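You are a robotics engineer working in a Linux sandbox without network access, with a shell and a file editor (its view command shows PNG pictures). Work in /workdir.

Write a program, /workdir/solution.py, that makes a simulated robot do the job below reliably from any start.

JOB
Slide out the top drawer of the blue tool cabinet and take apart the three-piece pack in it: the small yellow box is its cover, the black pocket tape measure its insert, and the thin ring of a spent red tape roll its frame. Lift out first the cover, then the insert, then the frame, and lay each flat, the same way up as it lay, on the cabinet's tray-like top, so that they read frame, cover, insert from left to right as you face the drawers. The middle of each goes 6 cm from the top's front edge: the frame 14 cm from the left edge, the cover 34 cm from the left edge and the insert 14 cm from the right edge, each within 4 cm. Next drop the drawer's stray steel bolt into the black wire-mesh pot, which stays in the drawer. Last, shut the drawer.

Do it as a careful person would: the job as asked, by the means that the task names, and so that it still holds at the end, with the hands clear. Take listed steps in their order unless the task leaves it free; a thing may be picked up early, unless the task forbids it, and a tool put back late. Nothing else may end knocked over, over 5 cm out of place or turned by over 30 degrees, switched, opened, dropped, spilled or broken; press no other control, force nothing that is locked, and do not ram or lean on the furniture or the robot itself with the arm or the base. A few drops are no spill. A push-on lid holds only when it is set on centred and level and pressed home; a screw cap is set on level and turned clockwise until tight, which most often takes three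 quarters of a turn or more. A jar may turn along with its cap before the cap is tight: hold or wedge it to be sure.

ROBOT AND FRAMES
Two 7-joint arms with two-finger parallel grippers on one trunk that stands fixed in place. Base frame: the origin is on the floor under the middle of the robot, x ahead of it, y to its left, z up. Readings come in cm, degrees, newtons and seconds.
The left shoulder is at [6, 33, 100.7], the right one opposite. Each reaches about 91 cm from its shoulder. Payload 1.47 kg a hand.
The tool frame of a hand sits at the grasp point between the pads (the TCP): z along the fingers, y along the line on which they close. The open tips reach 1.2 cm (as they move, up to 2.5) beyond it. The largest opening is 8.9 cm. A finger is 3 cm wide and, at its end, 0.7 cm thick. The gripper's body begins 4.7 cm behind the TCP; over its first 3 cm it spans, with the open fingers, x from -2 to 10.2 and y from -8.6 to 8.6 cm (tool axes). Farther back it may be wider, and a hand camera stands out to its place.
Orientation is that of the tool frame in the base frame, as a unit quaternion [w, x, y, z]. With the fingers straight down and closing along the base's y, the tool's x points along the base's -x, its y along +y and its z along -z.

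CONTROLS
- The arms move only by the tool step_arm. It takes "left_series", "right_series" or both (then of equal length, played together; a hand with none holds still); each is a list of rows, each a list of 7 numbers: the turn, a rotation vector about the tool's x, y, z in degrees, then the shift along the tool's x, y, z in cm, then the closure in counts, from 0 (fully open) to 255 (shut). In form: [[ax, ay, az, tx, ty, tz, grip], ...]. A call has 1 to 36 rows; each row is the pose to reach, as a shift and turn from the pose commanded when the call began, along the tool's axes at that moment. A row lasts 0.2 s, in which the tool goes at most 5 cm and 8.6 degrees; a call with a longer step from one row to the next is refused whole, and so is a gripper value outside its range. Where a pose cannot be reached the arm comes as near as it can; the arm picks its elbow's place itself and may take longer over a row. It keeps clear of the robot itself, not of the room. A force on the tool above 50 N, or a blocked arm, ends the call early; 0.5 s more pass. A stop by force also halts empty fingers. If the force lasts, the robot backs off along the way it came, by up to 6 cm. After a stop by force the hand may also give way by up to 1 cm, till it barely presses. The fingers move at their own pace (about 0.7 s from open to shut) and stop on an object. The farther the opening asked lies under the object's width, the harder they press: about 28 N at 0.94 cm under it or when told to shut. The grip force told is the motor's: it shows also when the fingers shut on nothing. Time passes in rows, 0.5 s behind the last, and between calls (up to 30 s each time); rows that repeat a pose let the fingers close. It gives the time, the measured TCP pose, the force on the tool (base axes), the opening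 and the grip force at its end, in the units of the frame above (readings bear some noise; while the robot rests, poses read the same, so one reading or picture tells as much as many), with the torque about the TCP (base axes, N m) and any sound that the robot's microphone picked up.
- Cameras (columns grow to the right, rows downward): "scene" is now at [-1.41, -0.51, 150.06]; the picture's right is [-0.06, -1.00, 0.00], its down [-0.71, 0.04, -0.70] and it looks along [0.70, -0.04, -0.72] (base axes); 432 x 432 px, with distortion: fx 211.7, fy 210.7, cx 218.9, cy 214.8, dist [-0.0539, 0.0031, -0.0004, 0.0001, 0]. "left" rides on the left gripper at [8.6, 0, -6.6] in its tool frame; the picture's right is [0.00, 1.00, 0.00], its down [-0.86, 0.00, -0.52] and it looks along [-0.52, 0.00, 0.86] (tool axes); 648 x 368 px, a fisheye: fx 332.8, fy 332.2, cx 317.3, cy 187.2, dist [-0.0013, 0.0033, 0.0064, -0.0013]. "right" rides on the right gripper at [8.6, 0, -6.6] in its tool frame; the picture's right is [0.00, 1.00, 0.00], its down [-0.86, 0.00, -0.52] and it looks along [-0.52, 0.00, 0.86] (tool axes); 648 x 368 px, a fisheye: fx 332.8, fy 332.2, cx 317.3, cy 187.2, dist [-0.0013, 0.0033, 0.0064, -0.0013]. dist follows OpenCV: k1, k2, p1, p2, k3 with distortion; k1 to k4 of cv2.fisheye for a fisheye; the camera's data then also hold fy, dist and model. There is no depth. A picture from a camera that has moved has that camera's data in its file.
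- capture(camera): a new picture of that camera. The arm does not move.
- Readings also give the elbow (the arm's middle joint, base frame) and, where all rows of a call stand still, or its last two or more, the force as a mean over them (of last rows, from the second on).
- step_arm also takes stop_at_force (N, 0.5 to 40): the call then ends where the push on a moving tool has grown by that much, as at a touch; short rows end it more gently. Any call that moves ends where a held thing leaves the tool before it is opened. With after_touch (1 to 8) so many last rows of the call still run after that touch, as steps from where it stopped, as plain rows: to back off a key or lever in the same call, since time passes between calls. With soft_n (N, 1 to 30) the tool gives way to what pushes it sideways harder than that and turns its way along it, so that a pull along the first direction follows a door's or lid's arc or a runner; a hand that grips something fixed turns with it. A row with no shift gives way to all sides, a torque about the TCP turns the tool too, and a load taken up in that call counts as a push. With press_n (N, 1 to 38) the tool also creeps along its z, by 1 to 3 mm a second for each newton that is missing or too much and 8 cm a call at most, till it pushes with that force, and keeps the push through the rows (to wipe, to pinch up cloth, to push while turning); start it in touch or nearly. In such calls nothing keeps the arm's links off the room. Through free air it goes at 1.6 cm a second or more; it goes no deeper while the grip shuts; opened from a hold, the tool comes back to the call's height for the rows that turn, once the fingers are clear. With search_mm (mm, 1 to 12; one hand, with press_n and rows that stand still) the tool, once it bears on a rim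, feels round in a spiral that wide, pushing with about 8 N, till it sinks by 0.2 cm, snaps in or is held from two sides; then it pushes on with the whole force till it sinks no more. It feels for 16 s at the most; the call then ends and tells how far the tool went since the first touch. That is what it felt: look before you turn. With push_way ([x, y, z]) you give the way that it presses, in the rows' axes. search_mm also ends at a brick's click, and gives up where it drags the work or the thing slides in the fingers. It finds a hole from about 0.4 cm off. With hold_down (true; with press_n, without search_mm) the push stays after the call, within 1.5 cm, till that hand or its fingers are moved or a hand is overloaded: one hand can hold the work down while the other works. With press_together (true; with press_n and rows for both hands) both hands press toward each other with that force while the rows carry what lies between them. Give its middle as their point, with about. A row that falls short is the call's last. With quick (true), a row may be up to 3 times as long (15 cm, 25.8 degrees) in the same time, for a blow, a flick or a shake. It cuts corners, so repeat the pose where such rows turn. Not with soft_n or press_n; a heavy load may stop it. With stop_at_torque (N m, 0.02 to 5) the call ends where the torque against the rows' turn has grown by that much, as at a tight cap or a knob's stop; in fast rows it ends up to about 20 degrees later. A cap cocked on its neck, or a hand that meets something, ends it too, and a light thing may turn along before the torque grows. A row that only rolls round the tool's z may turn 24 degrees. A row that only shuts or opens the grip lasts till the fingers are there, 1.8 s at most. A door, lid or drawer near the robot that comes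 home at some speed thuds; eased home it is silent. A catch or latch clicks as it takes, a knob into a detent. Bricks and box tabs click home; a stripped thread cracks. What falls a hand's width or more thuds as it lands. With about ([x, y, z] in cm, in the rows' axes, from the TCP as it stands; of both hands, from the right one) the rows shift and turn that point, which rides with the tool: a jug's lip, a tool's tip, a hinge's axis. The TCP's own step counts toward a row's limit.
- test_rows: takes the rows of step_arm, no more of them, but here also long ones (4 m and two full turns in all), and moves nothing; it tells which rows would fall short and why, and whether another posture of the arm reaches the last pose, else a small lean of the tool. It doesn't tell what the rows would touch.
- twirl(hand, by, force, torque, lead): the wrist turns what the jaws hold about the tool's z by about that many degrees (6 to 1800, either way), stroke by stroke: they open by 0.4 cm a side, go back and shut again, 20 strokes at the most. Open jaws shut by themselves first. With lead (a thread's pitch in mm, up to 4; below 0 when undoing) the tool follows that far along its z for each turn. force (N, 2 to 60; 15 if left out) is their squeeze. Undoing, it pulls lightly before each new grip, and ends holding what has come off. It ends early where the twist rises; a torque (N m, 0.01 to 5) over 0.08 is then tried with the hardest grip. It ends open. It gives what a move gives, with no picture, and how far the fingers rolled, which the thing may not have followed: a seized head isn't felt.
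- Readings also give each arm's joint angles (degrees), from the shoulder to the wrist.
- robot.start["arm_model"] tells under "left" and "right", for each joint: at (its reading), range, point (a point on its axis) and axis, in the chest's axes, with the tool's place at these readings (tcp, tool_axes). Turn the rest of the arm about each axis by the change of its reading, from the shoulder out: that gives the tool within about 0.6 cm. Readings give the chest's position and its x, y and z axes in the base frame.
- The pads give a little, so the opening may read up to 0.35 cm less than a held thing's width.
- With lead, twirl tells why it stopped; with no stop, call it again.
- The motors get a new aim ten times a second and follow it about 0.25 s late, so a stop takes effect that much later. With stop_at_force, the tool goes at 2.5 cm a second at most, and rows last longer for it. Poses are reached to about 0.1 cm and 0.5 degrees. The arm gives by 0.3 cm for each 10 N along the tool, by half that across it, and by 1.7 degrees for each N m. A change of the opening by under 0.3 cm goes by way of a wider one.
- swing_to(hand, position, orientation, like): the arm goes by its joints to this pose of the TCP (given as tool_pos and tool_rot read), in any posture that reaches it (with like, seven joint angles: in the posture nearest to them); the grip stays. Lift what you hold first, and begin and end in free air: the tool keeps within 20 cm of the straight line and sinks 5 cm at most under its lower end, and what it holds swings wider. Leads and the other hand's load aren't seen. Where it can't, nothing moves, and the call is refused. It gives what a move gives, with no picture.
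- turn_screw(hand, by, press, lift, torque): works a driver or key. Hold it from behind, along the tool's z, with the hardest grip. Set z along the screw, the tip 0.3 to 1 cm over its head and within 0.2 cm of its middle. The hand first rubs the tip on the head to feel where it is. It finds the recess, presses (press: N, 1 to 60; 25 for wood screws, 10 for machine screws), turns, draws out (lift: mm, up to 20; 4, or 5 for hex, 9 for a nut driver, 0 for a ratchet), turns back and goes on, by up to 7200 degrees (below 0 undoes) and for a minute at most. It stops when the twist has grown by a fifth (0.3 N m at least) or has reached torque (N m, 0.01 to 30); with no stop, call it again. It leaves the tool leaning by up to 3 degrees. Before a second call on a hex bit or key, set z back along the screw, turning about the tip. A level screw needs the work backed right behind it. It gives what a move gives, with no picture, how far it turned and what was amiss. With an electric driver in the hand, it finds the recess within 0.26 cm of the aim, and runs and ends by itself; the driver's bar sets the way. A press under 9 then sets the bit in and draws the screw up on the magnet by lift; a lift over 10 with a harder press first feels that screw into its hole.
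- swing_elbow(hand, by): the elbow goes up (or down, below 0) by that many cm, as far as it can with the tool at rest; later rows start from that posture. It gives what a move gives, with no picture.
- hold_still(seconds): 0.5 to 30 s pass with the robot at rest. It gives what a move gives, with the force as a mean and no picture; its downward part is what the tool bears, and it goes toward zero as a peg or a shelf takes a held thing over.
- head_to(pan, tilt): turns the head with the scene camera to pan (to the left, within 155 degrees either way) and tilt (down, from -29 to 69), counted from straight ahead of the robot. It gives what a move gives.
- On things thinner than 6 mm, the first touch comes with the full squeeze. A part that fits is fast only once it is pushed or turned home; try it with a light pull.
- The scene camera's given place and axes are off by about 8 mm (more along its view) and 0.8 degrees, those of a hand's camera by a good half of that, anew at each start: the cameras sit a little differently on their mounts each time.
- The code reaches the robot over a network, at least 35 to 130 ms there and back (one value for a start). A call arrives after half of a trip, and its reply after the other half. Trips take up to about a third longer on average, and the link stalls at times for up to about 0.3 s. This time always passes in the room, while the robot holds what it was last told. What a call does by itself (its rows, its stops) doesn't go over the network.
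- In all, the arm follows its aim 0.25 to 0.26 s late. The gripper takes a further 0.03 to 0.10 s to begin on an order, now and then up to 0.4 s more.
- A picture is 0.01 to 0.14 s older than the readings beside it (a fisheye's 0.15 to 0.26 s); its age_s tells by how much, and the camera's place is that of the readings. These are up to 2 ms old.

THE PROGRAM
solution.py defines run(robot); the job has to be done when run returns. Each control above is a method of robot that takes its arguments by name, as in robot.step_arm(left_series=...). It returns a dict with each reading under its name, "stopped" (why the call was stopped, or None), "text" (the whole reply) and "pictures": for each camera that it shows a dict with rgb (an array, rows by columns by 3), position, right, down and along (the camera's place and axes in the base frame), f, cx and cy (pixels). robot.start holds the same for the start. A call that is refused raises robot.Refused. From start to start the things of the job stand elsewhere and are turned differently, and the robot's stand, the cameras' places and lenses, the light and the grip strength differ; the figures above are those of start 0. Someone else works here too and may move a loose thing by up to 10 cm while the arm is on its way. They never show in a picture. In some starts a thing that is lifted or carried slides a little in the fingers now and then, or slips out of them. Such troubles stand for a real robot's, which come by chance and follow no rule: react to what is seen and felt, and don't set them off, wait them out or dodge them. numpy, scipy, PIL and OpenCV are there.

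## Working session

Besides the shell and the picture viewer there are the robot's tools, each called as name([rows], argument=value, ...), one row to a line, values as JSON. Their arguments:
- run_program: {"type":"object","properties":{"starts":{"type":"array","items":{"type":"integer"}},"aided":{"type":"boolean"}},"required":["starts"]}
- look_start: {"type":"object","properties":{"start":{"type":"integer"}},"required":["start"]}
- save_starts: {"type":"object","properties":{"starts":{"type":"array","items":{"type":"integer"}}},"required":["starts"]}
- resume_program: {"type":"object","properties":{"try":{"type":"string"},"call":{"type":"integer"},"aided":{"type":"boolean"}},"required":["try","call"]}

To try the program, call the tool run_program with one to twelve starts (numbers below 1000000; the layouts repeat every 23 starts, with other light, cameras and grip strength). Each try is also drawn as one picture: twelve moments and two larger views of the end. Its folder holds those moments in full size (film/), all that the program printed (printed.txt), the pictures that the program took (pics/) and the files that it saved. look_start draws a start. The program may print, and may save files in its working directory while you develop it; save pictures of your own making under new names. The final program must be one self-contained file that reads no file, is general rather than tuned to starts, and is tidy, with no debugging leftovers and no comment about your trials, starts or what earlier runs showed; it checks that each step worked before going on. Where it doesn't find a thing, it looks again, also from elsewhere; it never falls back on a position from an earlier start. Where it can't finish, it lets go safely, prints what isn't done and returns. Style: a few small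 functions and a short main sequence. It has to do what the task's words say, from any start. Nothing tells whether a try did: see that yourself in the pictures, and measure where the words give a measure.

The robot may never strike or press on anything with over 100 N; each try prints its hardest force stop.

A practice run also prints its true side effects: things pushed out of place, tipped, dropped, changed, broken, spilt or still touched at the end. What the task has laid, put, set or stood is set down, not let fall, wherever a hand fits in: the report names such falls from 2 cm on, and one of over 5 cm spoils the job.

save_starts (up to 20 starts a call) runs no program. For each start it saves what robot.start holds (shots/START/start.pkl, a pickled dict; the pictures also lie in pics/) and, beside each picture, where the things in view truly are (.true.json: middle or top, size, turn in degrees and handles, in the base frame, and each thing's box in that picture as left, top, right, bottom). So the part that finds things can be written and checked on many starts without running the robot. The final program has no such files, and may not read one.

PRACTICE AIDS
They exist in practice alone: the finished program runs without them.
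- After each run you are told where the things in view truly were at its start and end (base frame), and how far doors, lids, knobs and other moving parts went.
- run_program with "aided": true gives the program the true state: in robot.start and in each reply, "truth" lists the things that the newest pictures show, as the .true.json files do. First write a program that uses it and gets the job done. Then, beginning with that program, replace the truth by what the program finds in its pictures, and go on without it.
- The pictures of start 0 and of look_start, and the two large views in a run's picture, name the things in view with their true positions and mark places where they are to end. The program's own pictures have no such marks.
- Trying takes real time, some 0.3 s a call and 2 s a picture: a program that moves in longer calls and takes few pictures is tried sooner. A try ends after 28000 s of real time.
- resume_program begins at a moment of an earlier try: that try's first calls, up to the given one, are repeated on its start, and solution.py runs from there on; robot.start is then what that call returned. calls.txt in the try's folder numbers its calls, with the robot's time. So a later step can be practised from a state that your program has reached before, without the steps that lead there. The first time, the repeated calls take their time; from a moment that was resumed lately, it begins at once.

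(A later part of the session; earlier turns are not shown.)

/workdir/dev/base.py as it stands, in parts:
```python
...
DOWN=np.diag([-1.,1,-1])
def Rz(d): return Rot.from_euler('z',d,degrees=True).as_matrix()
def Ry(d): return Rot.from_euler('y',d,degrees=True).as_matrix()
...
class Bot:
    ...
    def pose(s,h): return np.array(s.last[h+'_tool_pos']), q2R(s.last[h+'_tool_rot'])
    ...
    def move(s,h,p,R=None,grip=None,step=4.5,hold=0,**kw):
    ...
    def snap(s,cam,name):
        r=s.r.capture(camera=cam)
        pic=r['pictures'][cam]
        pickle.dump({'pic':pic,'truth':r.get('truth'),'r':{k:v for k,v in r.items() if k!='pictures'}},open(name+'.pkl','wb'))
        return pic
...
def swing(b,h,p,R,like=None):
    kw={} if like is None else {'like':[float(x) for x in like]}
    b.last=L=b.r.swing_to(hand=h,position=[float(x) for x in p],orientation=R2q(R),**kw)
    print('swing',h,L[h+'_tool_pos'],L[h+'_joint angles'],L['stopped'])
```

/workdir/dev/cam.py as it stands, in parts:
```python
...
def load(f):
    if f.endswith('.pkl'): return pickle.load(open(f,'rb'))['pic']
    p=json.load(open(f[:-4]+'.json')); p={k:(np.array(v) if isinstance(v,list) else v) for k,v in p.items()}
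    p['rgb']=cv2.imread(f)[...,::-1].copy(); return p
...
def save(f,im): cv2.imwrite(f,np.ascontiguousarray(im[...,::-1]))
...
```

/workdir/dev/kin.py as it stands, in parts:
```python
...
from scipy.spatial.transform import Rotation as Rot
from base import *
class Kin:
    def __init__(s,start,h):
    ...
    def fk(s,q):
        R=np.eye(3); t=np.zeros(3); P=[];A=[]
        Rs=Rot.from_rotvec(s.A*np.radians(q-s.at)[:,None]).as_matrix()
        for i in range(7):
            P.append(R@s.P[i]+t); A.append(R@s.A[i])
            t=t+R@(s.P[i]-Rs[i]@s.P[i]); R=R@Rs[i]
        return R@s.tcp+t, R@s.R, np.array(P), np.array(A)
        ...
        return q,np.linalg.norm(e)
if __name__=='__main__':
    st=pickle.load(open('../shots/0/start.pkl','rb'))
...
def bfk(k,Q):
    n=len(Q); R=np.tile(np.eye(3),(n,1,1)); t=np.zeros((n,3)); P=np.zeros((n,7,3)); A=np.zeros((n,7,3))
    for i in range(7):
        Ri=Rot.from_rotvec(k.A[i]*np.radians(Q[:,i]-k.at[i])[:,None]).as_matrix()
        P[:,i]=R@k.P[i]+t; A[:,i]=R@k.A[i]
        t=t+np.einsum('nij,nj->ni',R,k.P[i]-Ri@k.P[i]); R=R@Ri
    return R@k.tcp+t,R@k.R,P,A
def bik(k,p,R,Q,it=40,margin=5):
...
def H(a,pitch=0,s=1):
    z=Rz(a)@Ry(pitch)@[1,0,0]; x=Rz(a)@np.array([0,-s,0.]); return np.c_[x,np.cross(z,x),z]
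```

resume_program(try="005_start0", call=21, aided=true)

```text
start 0: the program ran to its end; ended at 69 s after 26 calls; force stops 1, the hardest at 73 N; side effects: none; picture: runs/006_start0/film.png
truly, at the start (base frame, cm): top tool cabinet drawer middle [81.2, 5.0, 85.2], slid to 0.0 (shut 0.0, open 37.5); tool cabinet top top [91.8, 5.0, 96.0], turned -90.0 degrees
truly, at the end (base frame, cm): top tool cabinet drawer middle [46.6, 5.0, 85.2], slid to 34.56 (shut 0.0, open 37.5); washer box middle [48.5, 5.0, 86.0], turned 180.0 degrees; tool cabinet top top [91.8, 5.0, 96.0], turned -90.0 degrees; pocket tape measure middle [48.4, 5.0, 83.2], turned 180.0 degrees; spent tape roll middle [48.4, 5.0, 82.9], turned 180.0 degrees; bolt middle [48.8, -16.3, 82.8], turned 156.0 degrees; pen pot middle [63.7, -17.7, 86.8], turned 79.0 degrees; marker pen middle [48.4, 25.0, 82.8], turned 180.0 degrees
truly, parts that move: top tool cabinet drawer slides from 0 (shut) to 375 (open) mm: 0 at the start, 0 to 364.3 on the way, 345.6 at the end; second tool cabinet drawer slides from 0 (shut) to 375 (open) mm: 0 at the start, 0 to 0 on the way, 0 at the end; third tool cabinet drawer slides from 0 (shut) to 375 (open) mm: 0 at the start, 0 to 0 on the way, 0 at the end
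 F [-0.7, 0.1, 0.5] T [0.0, 0.02, -0.04] gap 8.89 0.0 J [41.2, 42.8, -12.7, 62.8, -9.5, 50.2, -142.0] None []
move right [ 67.94   4.72 106.99] -> [68.16, 4.83, 107.08] F [-0.1, -0.4, 0.1] T [0.01, 0.04, -0.01] gap 8.89 0.0 J [43.7, 34.1, -12.4, 63.7, -11.5, 58.2, -140.8] None []
move right [ 48   5 105] -> [48.21, 5.05, 105.23] F [0.4, -0.4, 0.8] T [0.0, 0.01, -0.01] gap 8.89 0.1 J [57.8, 2.6, -8.8, 108.0, -27.9, 52.5, -116.8] None []
move right [48  5 95] -> [48.12, 5.13, 95.15] F [-0.2, 0.3, 1.0] T [0.01, 0.01, 0.0] gap 8.89 0.1 J [51.9, 19.6, -11.4, 94.6, 4.1, 65.9, -140.7] None []
move right [48  5 98] -> [47.77, 4.8, 97.91] F [0.1, 0.0, 0.0] T [0.0, -0.04, 0.0] gap 8.89 0.1 J [42.2, 33.9, -8.3, 67.3, 15.9, 96.0, -146.1] None []
move right [44  5 92] -> [43.89, 4.97, 91.98] F [-0.3, -0.6, 0.0] T [-0.01, -0.01, 0.02] gap 8.89 0.1 J [60.2, 7.6, -11.1, 120.6, -21.1, 40.6, -115.8] None []
[{'name': 'top tool cabinet drawer', 'centre': [46.6, 5.0, 85.2], 'handles': [[31.0, 5.0, 91.2]], 'moves': 'slides', 'axis': [-1.0, 0.0, 0.0], 'now': 34.56, 'shut_open': [0.0, 37.5]}, {'name': 'washer box', 'centre': [48.5, 5.0, 86.0], 'size': [8.5, 6.0, 3.0], 'yaw': 180.0, 'tilt': 0, 'foot_top_z': [84.5, 87.5]}, {'name': 'tool cabinet top', 'top': [91.8, 5.0, 96.0], 'size': [65.6, 43.6], 'yaw': -90.0}, {'name': 'spent tape roll', 'centre': [48.4, 5.0, 82.9], 'size': [8.5, 8.5, 2.0], 'yaw': 180.0, 'tilt': 0, 'foot_top_z': [81.9, 83.9]}, {'name': 'bolt', 'centre': [48.8, -16.3, 82.8], 'size': [5.8, 2.0, 1.7], 'yaw': 156.0, 'tilt': 0, 'foot_top_z': [81.9, 83.6]}, {'name': 'pen pot', 'centre': [63.7, -17.7, 86.8], 'size': [8.0, 8.0, 9.8], 'yaw': 79.0, 'tilt': 0, 'foot_top_z': [81.9, 91.7]}, {'name': 'marker pen', 'centre': [48.4, 25.0, 82.8], 'size': [13.5, 2.0, 1.8], 'yaw': 180.0, 'tilt':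 0, 'foot_top_z': [81.9, 83.7]}, {'name': 'second tool cabinet drawer', 'centre': [81.2, 5.0, 72.6], 'handles': [[65.6, 5.0, 78.5]], 'moves': 'slides', 'axis': [-1.0, 0.0, 0.0], 'now': 0.0, 'shut_open': [0.0, 37.5]}]
move right [ 48   5 103] -> [48.15, 5.18, 102.62] F [0.1, -0.2, 0.1] T [0.02, -0.01, 0.0] gap 8.89 0.1 J [53.0, 18.7, -13.4, 83.7, 4.2, 78.1, -140.5] None []
move right [ 58 -17 103] -> [58.01, -17.1, 102.92] F [-1.1, 0.0, 0.1] T [-0.07, -0.02, -0.01] gap 8.89 0.1 J [34.0, 13.7, -19.7, 90.5, 4.8, 76.7, -166.5] None []
move right [ 48 -17  97] -> [47.85, -16.98, 97.22] F [0.5, 0.5, -0.2] T [0.03, 0.02, 0.02] gap 8.89 0.0 J [37.8, -4.4, -16.4, 120.8, -1.5, 63.3, -158.0] None []
```

```bash
cd /workdir/dev; head -10 ../runs/006_start0/printed.txt | cut -c1-260; python - <<'EOF'
from cam import *
P={n:load(f'../runs/006_start0/{n}.pkl')['rgb'] for n in 'abcdefghi'}
save('../pics/t.png',np.vstack([np.hstack([P['a'],P['b']]),np.hstack([P['e'],P['g']]),np.hstack([P['h'],P['i']])]))
EOF
```

```text
move right [ 45 -20 120] -> [45.02, -19.75, 120.1] F [0.4, 0.0, 0.3] T [0.0, -0.02, -0.03] gap 8.89 0.0 J [65.5, -9.8, -40.3, 85.6, -6.2, 101.8, -156.0] None []
swing left [35.02, 35.07, 120.03] [46.0, -36.5, -27.7, 104.4, -16.7, 107.9, -162.0] None
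move right [ 42   5 100] -> [42.13, 4.56, 99.94] F [0.4, 1.0, 0.3] T [-0.02, 0.03, 0.0] gap 8.89 0.0 J [71.4, -2.9, -17.1, 121.7, -34.5, 48.2, -104.8] None []
move right [46.2  5.  87.3] -> [44.74, 5.18, 92.14] F [0.3, -0.1, 2.0] T [0.06, 0.17, 0.12] gap 8.89 0.1 J [67.8, 7.0, -17.9, 123.9, -37.1, 35.3, -101.7] stopped in row 5 (right hand): the force on the tool changed by as much as was asked; the commanded pose n
move right [46.2  5.  87.3] -> [45.55, 5.34, 91.33] F [1.0, 0.2, -0.3] T [0.06, 0.03, 0.0] gap 5.02 0.1 J [62.6, 8.7, -14.8, 122.5, -27.8, 33.6, -110.7] stopped in row 3 (right hand): the force on the tool passed its limit at 73 N (the readings are from after 
move right [ 46.2   5.  103. ] -> [45.59, 4.85, 103.25] F [1.1, -0.8, -0.6] T [0.01, 0.01, -0.05] gap 0.02 22.8 J [64.2, -0.8, -12.5, 115.3, -33.2, 49.6, -109.1] None []
move right [ 72   5 103] -> [72.11, 5.45, 102.47] F [0.5, -0.2, -0.5] T [0.02, -0.01, 0.01] gap 0.02 22.6 J [41.2, 44.6, -13.1, 54.2, -8.4, 56.8, -143.4] None []
move right [72  5 98] -> [71.83, 4.69, 98.85] F [-0.7, 0.2, 0.7] T [-0.02, 0.01, -0.01] gap 0.02 22.1 J [41.7, 42.3, -13.3, 64.1, -9.9, 49.3, -141.1] stopped in row 1 (right hand): the force on the tool changed by as much as was asked; the commanded pose now l
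[{'name': 'top tool cabinet drawer', 'centre': [46.6, 5.0, 85.2], 'handles': [[31.0, 5.0, 91.2]], 'moves': 'slides', 'axis': [-1.0, 0.0, 0.0], 'now': 34.56, 'shut_open': [0.0, 37.5]}, {'name': 'washer box', 'centre': [48.5, 5.0, 86.0], 'size': [8.5, 6.0, 3.0],
move right [71.83  4.69 98.85] -> [71.94, 4.72, 98.99] F [-0.7, 0.1, 0.5] T [0.0, 0.02, -0.04] gap 8.89 0.0 J [41.2, 42.8, -12.7, 62.8, -9.5, 50.2, -142.0] None []
```

View /workdir/pics/t.png

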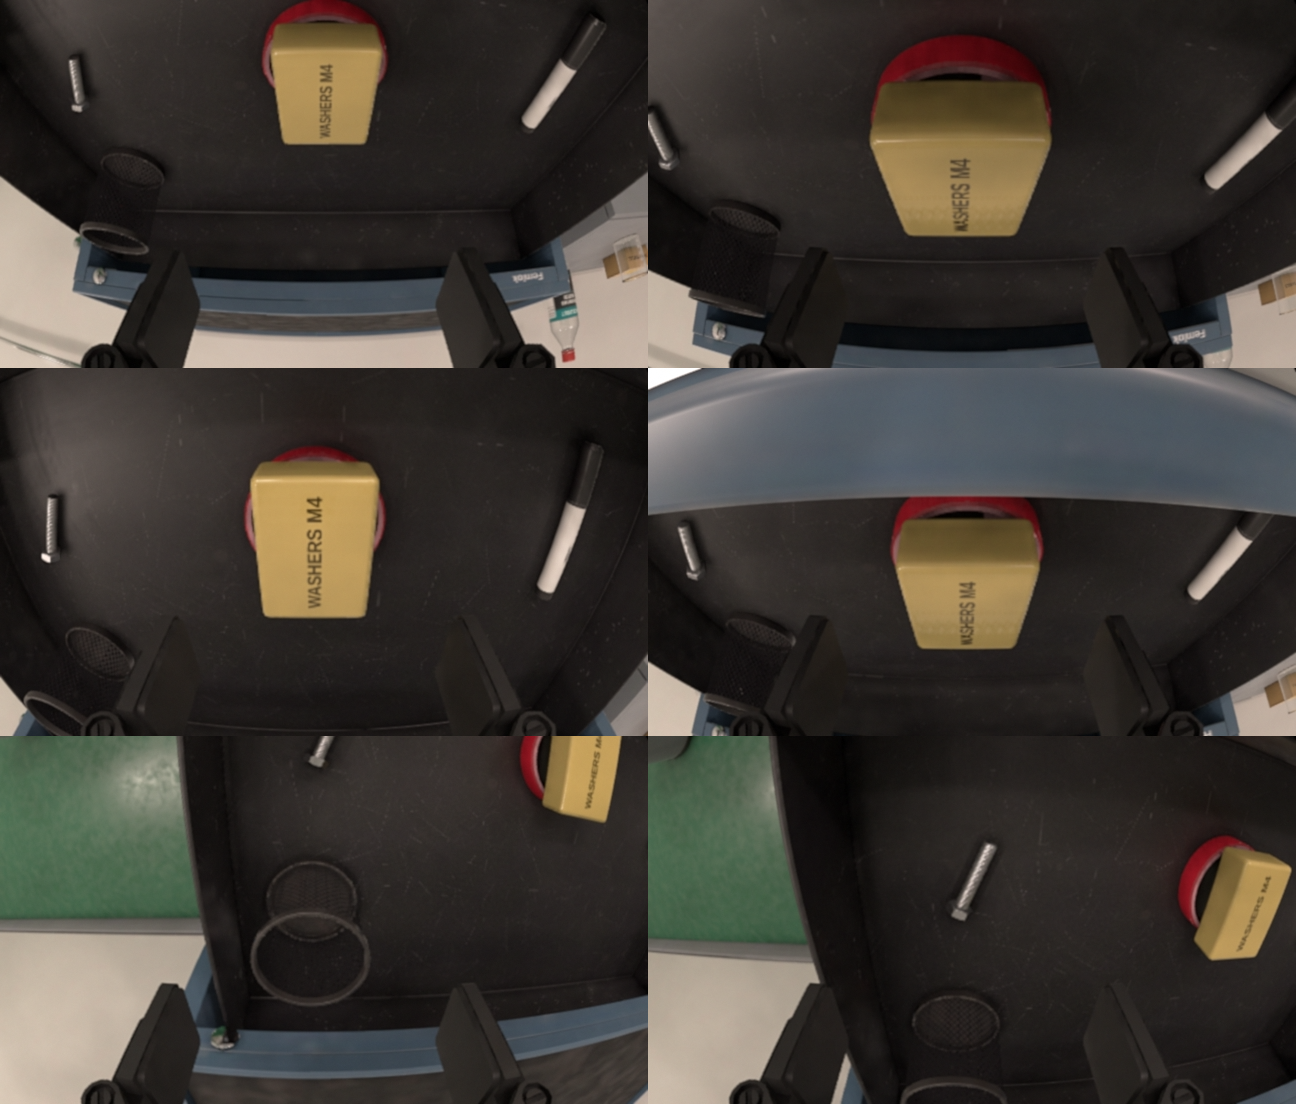

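```bash
cd /workdir/dev && cat > e1.py <<'EOF'
def run(robot):
    b=Bot(robot)
    b.move('right',[45,-20,120],DOWN)
    swing(b,'left',[35,35,120],DOWN,[30,-20,-17,95,-4,107,-160])
    F=lambda t: Ry(-t)@Rz(180)@DOWN
    R=F(30)
    swing(b,'right',[42,5,105],R,[65,0,-12,115,-33,50,70])
    b.snap('right','a')
    b.move('right',[46.2,5,95],R)
    b.snap('right','b')
    b.move('right',[46.2,5,87.3],R,step=2,stop_at_force=8)
    b.move('right',b.pose('right')[0],R,grip=255,hold=4)
    b.snap('right','c')
    b.move('right',[46.2,5,104],R)
    b.snap('right','d')
    r=b.move('right',[73,5,104],R)
    r=b.move('right',[73,5,98],R,stop_at_force=4)
    print(r['truth'])
    b.move('right',b.pose('right')[0],R,grip=0,hold=4)
    b.move('right',b.pose('right')[0]+[-4,0,8],R)
    b.snap('right','e')
    b.move('right',[44,5,105],R)
    b.move('right',[44,5,92],R)
    b.snap('right','f')
    b.move('right',[42,5,90],F(0))
    b.snap('right','g')
    b.move('right',[46,5,95],F(0))
    b.move('right',[46,3,91],Rz(60)@F(0))
    b.snap('right','h')
    print(b.last['truth'])
    b.move('right',[46,3,102],Rz(30)@F(0))
    b.move('right',[56,-17,105],F(30))
    b.snap('right','i')
EOF
cat base.py e1.py > ../solution.py
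```

```text
(no output)
```

resume_program(try="005_start0", call=21, aided=true)

```text
start 0: the program ran to its end; ended at 69 s after 27 calls; force stops 0; side effects: none; picture: runs/007_start0/film.png
truly, at the start (base frame, cm): top tool cabinet drawer middle [81.2, 5.0, 85.2], slid to 0.0 (shut 0.0, open 37.5); tool cabinet top top [91.8, 5.0, 96.0], turned -90.0 degrees
truly, at the end (base frame, cm): top tool cabinet drawer middle [44.8, 5.0, 85.2], slid to 36.43 (shut 0.0, open 37.5); washer box middle [73.4, 4.7, 98.0], turned 180.0 degrees; tool cabinet top top [91.8, 5.0, 96.0], turned -90.0 degrees; pocket tape measure middle [46.5, 5.0, 83.2], turned 180.0 degrees; spent tape roll middle [46.5, 5.0, 82.9], turned 180.0 degrees; bolt middle [47.0, -16.3, 82.8], turned 156.0 degrees; pen pot middle [61.8, -17.7, 86.8], turned 79.0 degrees; marker pen middle [46.5, 25.0, 82.8], turned 180.0 degrees
truly, parts that move: top tool cabinet drawer slides from 0 (shut) to 375 (open) mm: 0 at the start, 0 to 364.3 on the way, 364.3 at the end
 [81.9, 83.7]}]
move right [72.9   4.69 99.76] -> [72.94, 4.77, 99.98] F [0.5, 0.2, -0.3] T [0.03, 0.0, 0.0] gap 8.9 0.0 J [39.7, 45.3, -11.7, 56.8, -9.3, 53.5, 37.1] None []
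move right [ 68.94   4.77 107.98] -> [69.05, 4.87, 108.04] F [0.4, -0.3, 0.4] T [0.01, 0.01, -0.01] gap 8.9 0.0 J [42.7, 36.9, -12.2, 57.7, -10.6, 61.4, 37.6] None []
move right [ 44   5 105] -> [44.18, 5.06, 104.88] F [0.1, -0.5, 0.5] T [0.03, 0.04, 0.01] gap 8.9 0.1 J [61.1, -2.2, -7.8, 113.8, -30.9, 53.5, 68.8] None []
move right [44  5 92] -> [43.92, 4.98, 92.33] F [0.3, 0.3, -0.7] T [-0.01, 0.0, -0.01] gap 8.9 0.0 J [58.7, 5.6, -7.8, 124.8, -38.5, 36.6, 79.9] None []
move right [42  5 90] -> [41.82, 5.01, 89.82] F [-0.2, 0.0, 0.2] T [-0.03, -0.01, -0.02] gap 8.9 0.1 J [50.0, 14.1, -3.4, 111.0, 0.8, 55.0, 46.1] None []
move right [46  5 95] -> [46.01, 4.94, 95.18] F [-0.7, 0.0, 0.0] T [0.0, 0.02, -0.01] gap 8.9 0.1 J [50.4, 16.2, -7.9, 99.1, 2.5, 64.7, 41.6] None []
move right [46  3 91] -> [45.99, 3.24, 90.8] F [-0.6, 0.2, 0.6] T [0.02, -0.01, 0.0] gap 8.9 0.1 J [42.6, 16.5, -0.4, 105.9, 0.1, 57.8, -17.9] None []
[{'name': 'top tool cabinet drawer', 'centre': [44.8, 5.0, 85.2], 'handles': [[29.2, 5.0, 91.2]], 'moves': 'slides', 'axis': [-1.0, 0.0, 0.0], 'now': 36.43, 'shut_open': [0.0, 37.5]}, {'name': 'washer box', 'centre': [73.4, 4.7, 98.0], 'size': [8.5, 6.0, 3.0], 'yaw': 180.0, 'tilt': 7, 'foot_top_z': [96.0, 100.1]}, {'name': 'tool cabinet top', 'top': [91.8, 5.0, 96.0], 'size': [65.6, 43.6], 'yaw': -90.0}, {'name': 'pocket tape measure', 'centre': [46.5, 5.0, 83.2], 'size': [5.8, 4.6, 2.6], 'yaw': 180.0, 'tilt': 0, 'foot_top_z': [81.9, 84.5]}, {'name': 'spent tape roll', 'centre': [46.5, 5.0, 82.9], 'size': [8.5, 8.5, 2.0], 'yaw': 180.0, 'tilt': 0, 'foot_top_z': [81.9, 83.9]}, {'name': 'bolt', 'centre': [47.0, -16.3, 82.8], 'size': [5.8, 2.0, 1.7], 'yaw': 156.0, 'tilt': 0, 'foot_top_z': [81.9, 83.6]}, {'name': 'pen pot', 'centre': [61.8, -17.7, 86.8], 'size':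 [8.0, 8.0, 9.8], 'yaw': 79.0, 'tilt': 0, 'foot_top_z': [81.9, 91.7]}, {'name': 'marker pen', 'centre': [46.5, 25.0, 82.8], 'size': [13.5, 2.0, 1.8], 'yaw': 180.0, 'tilt': 0, 'foot_top_z': [81.9, 83.7]}]
move right [ 46   3 102] -> [46.05, 2.94, 101.73] F [0.1, 0.8, -1.7] T [-0.03, 0.02, -0.04] gap 8.9 0.1 J [44.3, 12.0, -2.8, 93.7, 0.8, 74.5, 11.4] None []
move right [ 56 -17 105] -> [56.19, -16.95, 105.58] F [0.5, 0.0, -0.6] T [-0.03, -0.04, -0.01] gap 8.9 0.0 J [32.0, -10.5, -10.7, 124.1, -19.6, 39.2, 33.3] None []
```

```bash
cd /workdir/dev; head -10 ../runs/007_start0/printed.txt | cut -c1-230; python - <<'EOF'
from cam import *
P={n:load(f'../runs/007_start0/{n}.pkl')['rgb'] for n in 'abcdefghi'}
save('../pics/t.png',np.vstack([np.hstack([P['a'],P['c']]),np.hstack([P['d'],P['e']]),np.hstack([P['f'],P['g']]),np.hstack([P['h'],P['i']])]))
EOF
```

```text
move right [ 45 -20 120] -> [44.98, -19.84, 120.16] F [0.4, 0.3, 0.3] T [-0.03, -0.02, -0.03] gap 8.89 0.0 J [65.5, -10.0, -40.2, 85.7, -6.4, 101.9, -155.8] None []
swing left [34.97, 35.03, 120.05] [45.9, -36.6, -27.5, 104.5, -16.7, 107.9, -162.3] None
swing right [41.96, 5.01, 104.99] [60.6, -4.7, -5.2, 116.0, -30.6, 54.7, 70.4] None
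move right [46.2  5.  95. ] -> [46.34, 4.89, 95.07] F [-0.5, -0.7, 0.7] T [0.03, 0.05, 0.02] gap 8.89 0.1 J [56.5, 5.6, -7.4, 120.5, -36.0, 39.2, 74.8] None []
move right [46.2  5.  87.3] -> [46.15, 5.1, 87.25] F [0.4, 0.6, -1.0] T [0.0, 0.0, 0.02] gap 8.89 0.0 J [60.2, 13.6, -12.6, 123.9, -42.7, 28.8, 83.5] None []
move right [46.15  5.1  87.25] -> [46.15, 5.06, 87.28] F [0.4, -0.2, 0.0] T [-0.03, 0.04, -0.03] gap 5.98 28.1 J [60.2, 13.4, -12.7, 124.0, -42.9, 28.6, 84.1] None []
move right [ 46.2   5.  104. ] -> [46.15, 4.93, 104.18] F [0.7, 0.0, -2.0] T [0.0, 0.0, -0.02] gap 5.98 27.6 J [59.2, 0.2, -8.3, 112.3, -29.5, 51.6, 66.2] None []
move right [ 73   5 104] -> [73.12, 5.2, 103.25] F [-0.1, -0.5, -0.7] T [-0.04, 0.05, -0.01] gap 5.98 27.8 J [39.0, 47.6, -11.4, 47.6, -8.4, 60.2, 35.7] None []
move right [73  5 98] -> [72.9, 4.69, 99.76] F [-0.1, -0.4, 0.1] T [0.06, 0.05, -0.03] gap 5.98 28.4 J [39.7, 45.0, -11.8, 57.7, -9.3, 52.9, 37.2] stopped in row 2 (right hand): the force on the tool changed by as much as was aske
[{'name': 'top tool cabinet drawer', 'centre': [44.8, 5.0, 85.2], 'handles': [[29.2, 5.0, 91.2]], 'moves': 'slides', 'axis': [-1.0, 0.0, 0.0], 'now': 36.43, 'shut_open': [0.0, 37.5]}, {'name': 'washer box', 'centre': [73.3, 4.7, 9
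```

View /workdir/pics/t.png

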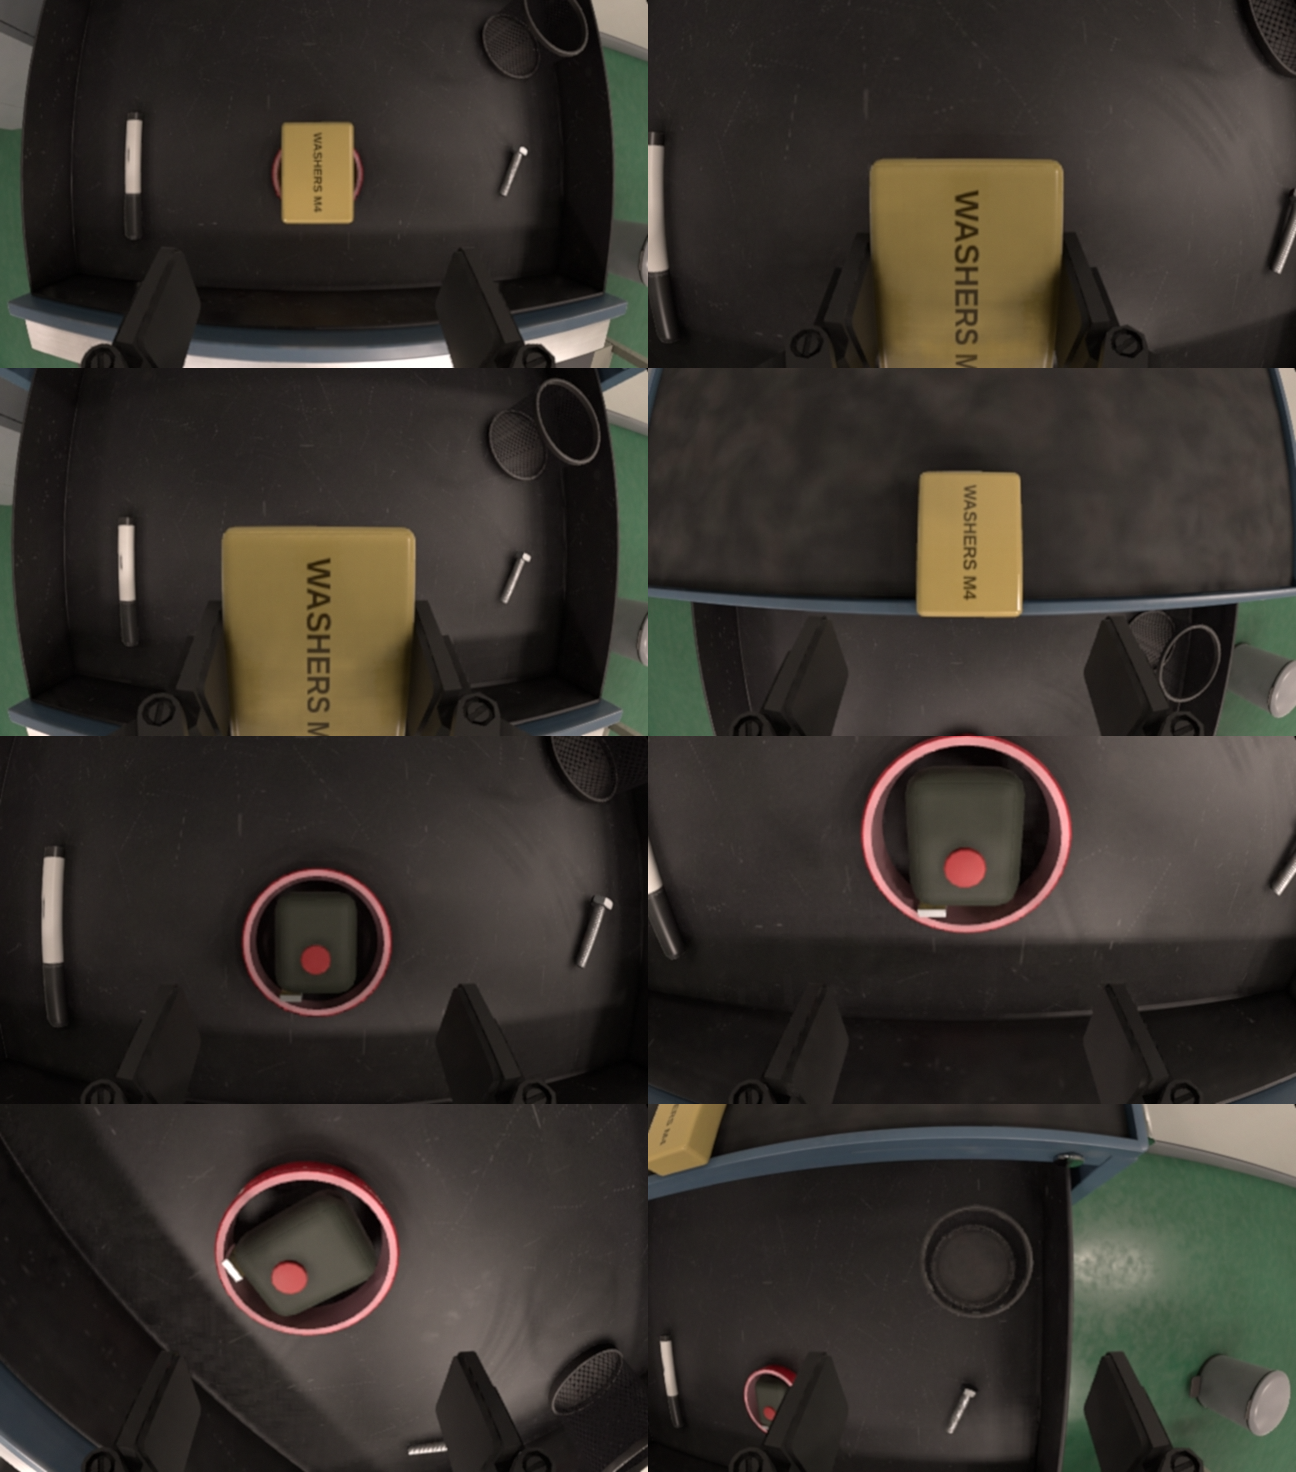

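```bash
cd /workdir/dev && cat > t1.py <<'EOF'
from kin import *
import sys
rng=np.random.default_rng(0)
Q0=rng.uniform([-170,-70,-90,20,-170,-90,-170],[170,70,90,170,170,170,170],(150,7))
for s0,o,D in [(5,[68.8,0],28),(18,[73.8,5],33)]:
 st=pickle.load(open(f'../shots/{s0}/start.pkl','rb'))
 C=Rz(-45)
 for h in ['left','right']:
  k=Kin(st,h)
  for a in ([0,-15] if h=='left' else [0,20,40,60]):
   for y in ([26,20] if h=='left' else [26,18,-26]):
    R=C@H(a,0,1); 
    P=lambda d:C@np.array([o[0]-3.3-d,o[1]+y,91.5])
    Q,e=bik(k,P(0),R,Q0,60); Q=Q[e<.1]; path=[Q]; ok=np.ones(len(Q),bool)
    if not len(Q): print(s0,h,a,y,'none',e.min().round(1));continue
    for d in np.linspace(0,D,10):
        Q,e=bik(k,P(d),R,Q,10); ok&=e<.2; path.append(Q)
    path=np.array(path)
    m=np.minimum(path-k.rng[:,0],k.rng[:,1]-path)[...,:6].min((0,2))
    ez=np.array([bfk(k,q)[2][:,3,2] for q in path]).min(0)
    sc=np.where(ok,np.minimum(m,25)+ez*.5,-1); i=sc.argmax()
    print(s0,h,a,y,ok.sum(),round(m[i]),round(ez[i]),path[0,i].round(),path[-1,i].round(),k.fk(path[-1,i])[2][4].round())
EOF
python t1.py
```

```text
5 left 0 26 37 18 96 [-109.  -97.   99.   61.   17.  -38.  -19.] [-70. -89. 109. 140.  18. -77. -13.] [33. 15. 90.]
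5 left 0 20 37 23 97 [-104.  -93.  109.   61.   23.  -34.  -34.] [-65. -76. 118. 139.  22. -72. -30.] [28. 10. 88.]
5 left -15 26 56 25 108 [ 17.  70.  49.  62. 137.  23.  84.] [-30.  38.  66. 140. 150.  54.  71.] [35. 14. 99.]
5 left -15 20 50 16 107 [ 21.  71.  50.  61. 147.  23.  73.] [-23.  40.  67. 141. 159.  57.  63.] [31. 11. 98.]
5 right 0 26 57 57 123 [  40.   31.  -14.  119. -101.   75. -119.] [  63.   31.    2.  118.  -74.  101. -120.] [25.  7. 98.]
5 right 0 18 54 41 126 [  39.   21.  -16.  134. -107.   77. -112.] [  63.   21.    6.  133.  -70.  101. -113.] [20.  2. 99.]
5 right 0 -26 7 9 92 [ -13. -101. -120.  164.  158.   18.  170.] [ -88.  -82. -120.  161.  163.  -62.  160.] [-14. -33.  89.]
5 right 20 26 67 41 126 [  18.   22.    2.  132. -132.   73. -110.] [  42.   21.   24.  136.  -94.   97. -114.] [21. -1. 98.]
5 right 20 18 63 26 128 [   9.   13.    6.  147. -138.   75. -105.] [  37.   13.   33.  150.  -88.   98. -109.] [16. -6. 99.]
5 right 20 -26 21 12 116 [-133.   51.   33.  161.  -74.  -70.   59.] [-155.   45.  -22.  159. -147.  -81.   66.] [-13. -32.  85.]
5 right 40 26 52 18 123 [-107.  -36.  120.  137. -157.   57.  -71.] [ -64.  -18.  124.  150. -108.   70. -103.] [20. -8. 99.]
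5 right 40 18 33 12 123 [ -98.  -38.  108.  150. -163.   63.  -61.] [-22. -33.  92. 164. -98.  55. -98.] [ 15. -13.  99.]
5 right 40 -26 60 18 127 [-28.  21. -67. 154.  97. 108. -71.] [-76.  21. -77. 158.  33. 115. -99.] [-17. -44.  99.]
5 right 60 26 25 13 101 [  99.  -79. -103.  132.  157.   38. -151.] [ 121.  -85. -111.  165.  161.   91. -170.] [ 23. -22.  93.]
5 right 60 18 17 13 95 [  87.   99.  -72.  151. -160.   80.   -1.] [ 162.   82.  -76.  166. -140.   22.  -30.] [ 14. -14.  95.]
5 right 60 -26 65 28 127 [-103.   19.    9.  137.   71.   95.  -67.] [-126.    9.  -15.  152.   25.  108.  -84.] [-16. -51.  99.]
18 left 0 26 0 5 87 [-140. -101.  -17.   23.    8.  -11.   99.] [170.  88. 139.   2. 170. -90.  62.] [-57.  21. 102.]
18 left 0 20 0 5 90 [-143.  -85. -138.   23.  169.   14.   58.] [-170.  -87.   97.    2.  158.  -90. -170.] [ 69.  21. 104.]
18 left -15 26 63 26 101 [ 41.  78.  -1.  31. 134.  28. 133.] [ 22.  16.   8. 141. 148.  69. 100.] [35. 16. 99.]
18 left -15 20 65 23 100 [ 38.  83.  37.  25. 113.  15. 118.] [-34.  47.  70. 139. 151.  50.  61.] [35. 14. 98.]
18 right 0 26 51 68 120 [  24.   39.   -1.  104. -107.   77. -125.] [  50.   38.   16.  107.  -81.  108. -123.] [28. 10. 98.]
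18 right 0 18 57 51 124 [  18.   29.    2.  121. -113.   78. -118.] [  45.   29.   23.  124.  -77.  109. -115.] [23.  5. 98.]
18 right 0 -26 0 5 85 [  31.  110.  -67.  165.   27.  -90. -167.] [  55.  113.   61.  171.  148.  -89. -162.] [-11. -29.  94.]
18 right 20 26 66 41 123 [  16.   30.    1.  118. -134.   67. -113.] [  42.   27.   22.  127.  -97.   97. -118.] [25.  3. 98.]
18 right 20 18 55 35 126 [  14.   21.   -2.  132. -140.   69. -106.] [  43.   18.   24.  142.  -92.   97. -112.] [19. -2. 99.]
18 right 20 -26 6 10 90 [  13.  -91. -102.  152.  144.   12. -155.] [ -88. -106. -113.  165.  151.  -78. -170.] [-14. -38.  93.]
18 right 40 26 46 27 110 [ 48.  64. -46. 118.  23. -66. 124.] [ 90.  52. -30. 130.  76. -67.  94.] [24. -3. 84.]
18 right 40 18 38 24 102 [ 60.  84. -68. 133.  18. -71. 159.] [134.  78. -54. 149.  91. -31. 112.] [ 18. -11.  84.]
18 right 40 -26 30 18 116 [-117.   50.   32.  142.  -88.  -66.   82.] [-146.   44.  -17.  158. -153.  -77.   70.] [-13. -37.  84.]
18 right 60 26 24 10 109 [-144.  -67.  130.  113.   -3.  -82.  136.] [-98. -49. 147. 145.  41. -80. 114.] [ 25. -14.  85.]
18 right 60 18 26 11 106 [ -83.   72.   76.  128.  149.   33. -137.] [ -63.   76.   70.  170.  163.   93. -163.] [ 21. -24.  94.]
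18 right 60 -26 65 22 122 [-23.  39. -63. 137.  99. 123. -66.] [ -52.   36.  -81.  159.   32.  121. -112.] [-11. -51.  99.]
```

```bash
cd /workdir/dev && python - <<'EOF'
s=open('kin.py').read()
s=s.replace("from base import *\n","")
a=s.index("if __name__"); b=s.index("def bfk")
open('kin_inc.py','w').write(s[:a]+s[b:])
EOF
cat > e2.py <<'EOF'
def run(robot):
    b=Bot(robot)
    T={t['name']:t for t in robot.start['truth']}
    top=T['tool cabinet top']; C=Rz(top['yaw']+90); o=np.array([*top['top'][:2],0])-C@[23,0,0]
    W=lambda u,v,z:o+C@np.array([u,v,z],float)
    sh=C.T@(np.array([6,-33,0])-o)
    k=Kin(robot.start,'right')
    rng=np.random.default_rng(0)
    def best(p,R,ref):
        Q,e=bik(k,p,R,ref+rng.normal(0,25,(60,7)),60); Q=Q[e<.1]
        return Q[np.abs(Q-ref).sum(1).argmin()]
    F=lambda t,a=0: Rz(a)@Ry(-t)@Rz(180)@DOWN
    swing(b,'left',[25,48,122],F(30,20),[-20,-30,0,100,0,70,0])
    v=sh[1]+38; D=min(36.5,-sh[0]-3.3-8.5)
    R=C@H(0,0,-1)
    az=np.degrees(np.arctan2(*(W(-12,v,0)-[6,-33,0])[[1,0]]))
    q=best(W(-16,v,104),R,np.array([az+10,10,0,130,-115,75,55]))
    print(q)
    swing(b,'right',W(-16,v,104),R,q)
    b.move('right',W(-12,v,91.6),R,grip=90)
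    b.snap('right','a')
    b.move('right',W(-3.4,v,91.6),R,stop_at_force=8)
    b.move('right',W(-3.4,v,91.6),R,grip=255,hold=4)
    r=b.move('right',W(-3.4-D,v,91.6),R,step=1.5,soft_n=6)
    b.move('right',b.pose('right')[0],grip=90,hold=3)
    b.move('right',b.pose('right')[0]+C@[-4,0,0])
    b.move('right',b.pose('right')[0]+[0,0,18],grip=0)
    p=W(-D+14,3,113); R=C@F(25)
    az=np.degrees(np.arctan2(*(p-[6,-33,0])[[1,0]]))
    swing(b,'right',p,R,best(p,R,np.array([az,0,0,110,-30,55,50])))
    b.snap('right','b')
    r=robot.capture(camera='right')
    for t in r['truth']:
        if 'size' in t and 'centre' in t: print('TRUTH',t['name'],C.T@(t['centre']-o)+[D,0,0],(t['yaw']-top['yaw']-90)%360,t['size'])
        elif t['name'].startswith('top'): print('TRUTH drawer',t['now'],D)
EOF
cat base.py kin_inc.py e2.py > ../solution.py
```

```text
(no output)
```

run_program(starts=[2,5,18], aided=true)

```text
start 2: the program ran to its end; ended at 25 s after 13 calls; force stops 1, the hardest at 59 N; side effects: none; picture: runs/008_start2/film.png
truly, at the start (base frame, cm): top tool cabinet drawer middle [76.2, 5.0, 85.2], slid to 0.0 (shut 0.0, open 37.5); tool cabinet top top [86.8, 5.0, 96.0], turned -90.0 degrees
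truly, at the end (base frame, cm): top tool cabinet drawer middle [41.6, 5.0, 85.2], slid to 34.57 (shut 0.0, open 37.5); washer box middle [43.4, 5.0, 86.0], turned -180.0 degrees; tool cabinet top top [86.8, 5.0, 96.0], turned -90.0 degrees; spent tape roll middle [43.3, 5.0, 82.9], turned 180.0 degrees; pen pot middle [65.0, 4.0, 86.8], turned 155.0 degrees; marker pen middle [43.3, 25.0, 82.8], turned 180.0 degrees
truly, parts that move: top tool cabinet drawer slides from 0 (shut) to 375 (open) mm: 0 at the start, 0 to 362.9 on the way, 345.7 at the end; second tool cabinet drawer slides from 0 (shut) to 375 (open) mm: 0 at the start, 0 to 0 on the way, 0 at the end; third tool cabinet drawer slides from 0 (shut) to 375 (open) mm: 0 at the start, 0 to 0 on the way, 0 at the end
swing left [25.01, 48.06, 122.04] [-48.7, -59.5, -1.9, 127.5, 12.9, 85.8, -28.1] None
[  49.77    5.7    13.2   131.06 -111.17   72.65   49.56]
swing right [47.83, 5.05, 103.99] [47.2, 5.9, 15.9, 130.8, -110.9, 72.9, 49.2] None
move right [51.8  5.  91.6] -> [51.82, 4.82, 91.58] F [-0.1, -0.9, -0.2] T [-0.02, 0.02, 0.02] gap 5.81 0.1 J [46.2, 26.0, 13.1, 126.5, -121.3, 79.9, 63.1] None []
move right [60.4  5.  91.6] -> [60.29, 5.19, 91.73] F [-0.6, -0.3, -0.1] T [0.01, -0.01, 0.0] gap 5.81 0.0 J [43.0, 32.5, 7.3, 114.2, -127.5, 71.5, 61.4] None []
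move right [60.4  5.  91.6] -> [60.37, 5.06, 91.6] F [0.9, 3.0, 0.8] T [-0.03, -0.17, 0.08] gap 2.34 27.8 J [43.0, 32.9, 7.2, 114.1, -127.3, 72.0, 61.6] None []
move right [23.9  5.  91.6] -> [24.07, 5.05, 91.61] F [1.1, 2.0, -2.5] T [0.2, -0.43, -0.11] gap 2.34 28.2 J [70.8, 23.1, 31.3, 135.9, -85.2, 105.5, 67.7] None []
move right [24.07  5.05 91.61] -> [24.07, 5.06, 91.61] F [0.0, -0.2, -0.8] T [0.01, 0.02, 0.0] gap 5.73 0.1 J [70.8, 23.2, 31.3, 135.8, -85.3, 105.7, 67.7] None []
move right [20.07  5.06 91.61] -> [21.32, 5.04, 91.84] F [-0.8, -0.6, 0.8] T [0.01, -0.01, -0.01] gap 5.73 0.0 J [73.2, 23.7, 33.3, 134.6, -81.7, 107.8, 67.7] None []
move right [ 21.32   5.04 109.84] -> [21.17, 5.04, 93.75] F [-0.2, -0.1, 0.3] T [-0.01, 0.04, 0.02] gap 8.86 0.0 J [72.7, 20.1, 34.2, 135.4, -80.9, 107.1, 65.2] None []
swing right [25.2, 3.17, 94.61] [67.0, 15.6, 31.5, 130.7, -71.9, 101.3, 68.5] stopped (right hand): the force on the tool passed its limit at 59 N (the readings are from after the stop); the commanded pose is now the measured one
TRUTH drawer 34.57 36.5
TRUTH washer box [16.1  0.  86. ] 180.0 [8.5, 6.0, 3.0]
TRUTH pen pot [37.7 -1.  86.8] 155.0 [8.0, 8.0, 9.8]

start 5: the program ran to its end; ended at 24 s after 13 calls; force stops 0; side effects: none; picture: runs/008_start5/film.png
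truly, at the start (base frame, cm): top tool cabinet drawer middle [57.4, -57.4, 85.2], slid to 0.0 (shut 0.0, open 37.5); tool cabinet top top [64.9, -64.9, 96.0], turned -135.0 degrees
truly, at the end (base frame, cm): top tool cabinet drawer middle [36.7, -36.7, 85.2], slid to 29.33 (shut 0.0, open 37.5); washer box middle [37.9, -37.9, 86.0], turned 135.0 degrees; tool cabinet top top [64.9, -64.9, 96.0], turned -135.0 degrees; spent tape roll middle [37.9, -37.9, 82.9], turned 135.0 degrees; bolt middle [43.0, -48.1, 82.8], turned 113.0 degrees; pen pot middle [29.6, -56.3, 86.8], turned 148.0 degrees; marker pen middle [52.0, -23.7, 82.8], turned 135.0 degrees
truly, parts that move: top tool cabinet drawer slides from 0 (shut) to 375 (open) mm: 0 at the start, 0 to 293.3 on the way, 293.3 at the end; second tool cabinet drawer slides from 0 (shut) to 375 (open) mm: 0 at the start, 0 to 0 on the way, 0 at the end; third tool cabinet drawer slides from 0 (shut) to 375 (open) mm: 0 at the start, 0 to 0 on the way, 0 at the end
swing left [25.0, 48.02, 122.04] [-48.9, -59.6, -1.8, 127.6, 13.0, 85.7, -28.0] None
[ 17.68  -1.78  26.21 140.   -90.32  88.67  48.43]
swing right [50.69, -23.93, 103.99] [16.4, -1.6, 27.6, 140.0, -90.4, 88.9, 48.5] None
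move right [ 53.52 -26.78  91.6 ] -> [53.53, -26.77, 91.62] F [0.6, -0.3, -0.1] T [0.0, -0.04, 0.0] gap 5.81 0.1 J [15.1, 20.2, 23.3, 137.6, -100.2, 94.0, 65.4] None []
move right [ 59.6  -32.86  91.6 ] -> [59.55, -32.87, 91.59] F [-0.4, 0.1, -0.2] T [0.03, 0.0, 0.01] gap 5.81 0.0 J [8.5, 21.8, 16.5, 133.8, -111.8, 86.2, 64.4] None []
move right [ 59.6  -32.86  91.6 ] -> [59.64, -32.85, 91.62] F [0.3, 0.9, 0.1] T [-0.1, -0.12, 0.01] gap 2.37 20.0 J [8.6, 22.2, 16.4, 133.6, -111.9, 86.6, 64.5] None []
move right [ 38.81 -12.07  91.6 ] -> [38.86, -12.12, 91.61] F [1.9, -1.6, -8.2] T [-0.04, -0.41, -0.05] gap 2.37 20.0 J [36.6, 27.9, 35.4, 129.4, -74.2, 114.1, 69.5] None []
move right [ 38.86 -12.12  91.61] -> [38.82, -12.14, 91.62] F [-0.8, 0.0, -0.4] T [0.01, 0.03, -0.04] gap 5.77 0.1 J [36.6, 27.8, 35.4, 129.5, -74.2, 114.1, 69.6] None []
move right [35.99 -9.31 91.62] -> [36.02, -9.23, 91.9] F [1.1, -0.3, -0.9] T [0.01, -0.01, 0.0] gap 5.77 0.1 J [41.0, 30.3, 37.0, 125.1, -70.4, 117.8, 69.8] None []
move right [ 36.02  -9.23 109.9 ] -> [35.93, -9.33, 109.95] F [-0.3, -0.3, -0.2] T [0.02, 0.0, -0.01] gap 8.84 0.1 J [36.8, 2.6, 40.8, 125.2, -69.5, 116.2, 42.6] None []
swing right [39.86, -35.63, 113.06] [-4.7, -40.6, 8.6, 131.3, -13.3, 72.4, 49.9] None
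TRUTH drawer 29.33 29.40529573173852
TRUTH washer box [14.22 -0.   86.  ] 180.0 [8.5, 6.0, 3.0]
TRUTH spent tape roll [14.22 -0.   82.9 ] 180.0 [8.5, 8.5, 2.0]
TRUTH bolt [25.04 -3.61 82.8 ] 158.0 [5.8, 2.0, 1.7]
TRUTH pen pot [ 21.36 -18.88  86.8 ] 193.0 [8.0, 8.0, 9.8]
TRUTH marker pen [14.15 20.01 82.8 ] 180.0 [13.5, 2.0, 1.8]

start 18: the program ran to its end; ended at 24 s after 13 calls; force stops 0; side effects: none; picture: runs/008_start18/film.png
truly, at the start (base frame, cm): top tool cabinet drawer middle [64.5, -57.4, 85.2], slid to 0.0 (shut 0.0, open 37.5); tool cabinet top top [72.0, -64.9, 96.0], turned -135.0 degrees
truly, at the end (base frame, cm): top tool cabinet drawer middle [40.2, -33.1, 85.2], slid to 34.36 (shut 0.0, open 37.5); washer box middle [41.5, -34.4, 86.0], turned 135.0 degrees; tool cabinet top top [72.0, -64.9, 96.0], turned -135.0 degrees; spent tape roll middle [41.4, -34.3, 82.9], turned 135.0 degrees; bolt middle [22.7, -52.4, 82.8], turned 139.0 degrees; pen pot middle [37.9, -49.7, 86.8], turned -145.0 degrees; marker pen middle [55.5, -20.2, 82.8], turned 135.0 degrees
truly, parts that move: top tool cabinet drawer slides from 0 (shut) to 375 (open) mm: 0 at the start, 0 to 343.6 on the way, 343.6 at the end; second tool cabinet drawer slides from 0 (shut) to 375 (open) mm: 0 at the start, 0 to 0 on the way, 0 at the end; third tool cabinet drawer slides from 0 (shut) to 375 (open) mm: 0 at the start, 0 to 0 on the way, 0 at the end
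swing left [25.01, 47.99, 121.98] [-48.9, -59.7, -1.7, 127.7, 12.9, 85.6, -27.9] None
[ 13.09  -0.87  22.28 139.01 -97.    83.35  48.64]
swing right [54.2, -27.46, 103.97] [-9.2, -1.3, 44.5, 139.1, -96.7, 82.8, 48.5] None
move right [ 57.07 -30.33  91.6 ] -> [57.37, -30.18, 91.47] F [0.0, -0.8, -0.5] T [0.0, 0.0, 0.02] gap 5.81 0.0 J [-6.3, 25.5, 37.6, 135.5, -111.2, 96.9, 63.0] None []
move right [ 63.15 -36.41  91.6 ] -> [62.88, -36.56, 91.76] F [-0.1, -0.4, -0.6] T [0.01, 0.03, -0.01] gap 5.81 0.1 J [-12.1, 26.4, 31.1, 130.4, -121.0, 87.8, 60.3] None []
move right [ 63.15 -36.41  91.6 ] -> [63.1, -36.42, 91.61] F [0.3, 0.1, -0.8] T [-0.25, -0.17, 0.0] gap 2.37 27.6 J [-11.6, 27.3, 30.7, 130.1, -122.1, 88.9, 61.0] None []
move right [ 38.81 -12.07  91.6 ] -> [38.81, -12.14, 91.62] F [-1.0, -0.8, -9.9] T [-0.22, -0.38, -0.27] gap 2.37 28.1 J [24.8, 34.0, 48.8, 128.8, -78.0, 122.2, 71.5] None []
move right [ 38.81 -12.14  91.62] -> [38.81, -12.14, 91.62] F [-0.2, -0.2, 0.9] T [-0.01, -0.01, 0.01] gap 5.7 0.1 J [24.6, 33.8, 48.9, 128.9, -77.9, 121.9, 71.4] None []
move right [35.98 -9.31 91.62] -> [35.98, -9.22, 91.94] F [-0.7, -0.4, -0.6] T [0.02, -0.01, -0.01] gap 5.7 0.0 J [29.9, 36.1, 49.8, 124.8, -74.2, 125.2, 72.3] None []
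move right [ 35.98  -9.22 109.94] -> [35.84, -9.27, 109.8] F [-0.4, -0.4, 0.0] T [-0.02, -0.01, -0.05] gap 8.89 0.2 J [17.5, 4.2, 61.0, 125.1, -70.2, 117.9, 43.5] None []
swing right [43.46, -32.14, 113.01] [1.6, -32.2, 8.7, 125.8, -16.4, 72.0, 57.9] None
TRUTH drawer 34.36 34.425753878163
TRUTH washer box [14.29  0.   86.  ] 180.0 [8.5, 6.0, 3.0]
TRUTH spent tape roll [14.15  0.   82.9 ] 180.0 [8.5, 8.5, 2.0]
TRUTH bolt [ 13.73 -26.02  82.8 ] 184.0 [5.8, 2.0, 1.7]
TRUTH pen pot [ 22.57 -13.36  86.8 ] 260.0 [8.0, 8.0, 9.8]
TRUTH marker pen [14.15 19.94 82.8 ] 180.0 [13.5, 2.0, 1.8]
```

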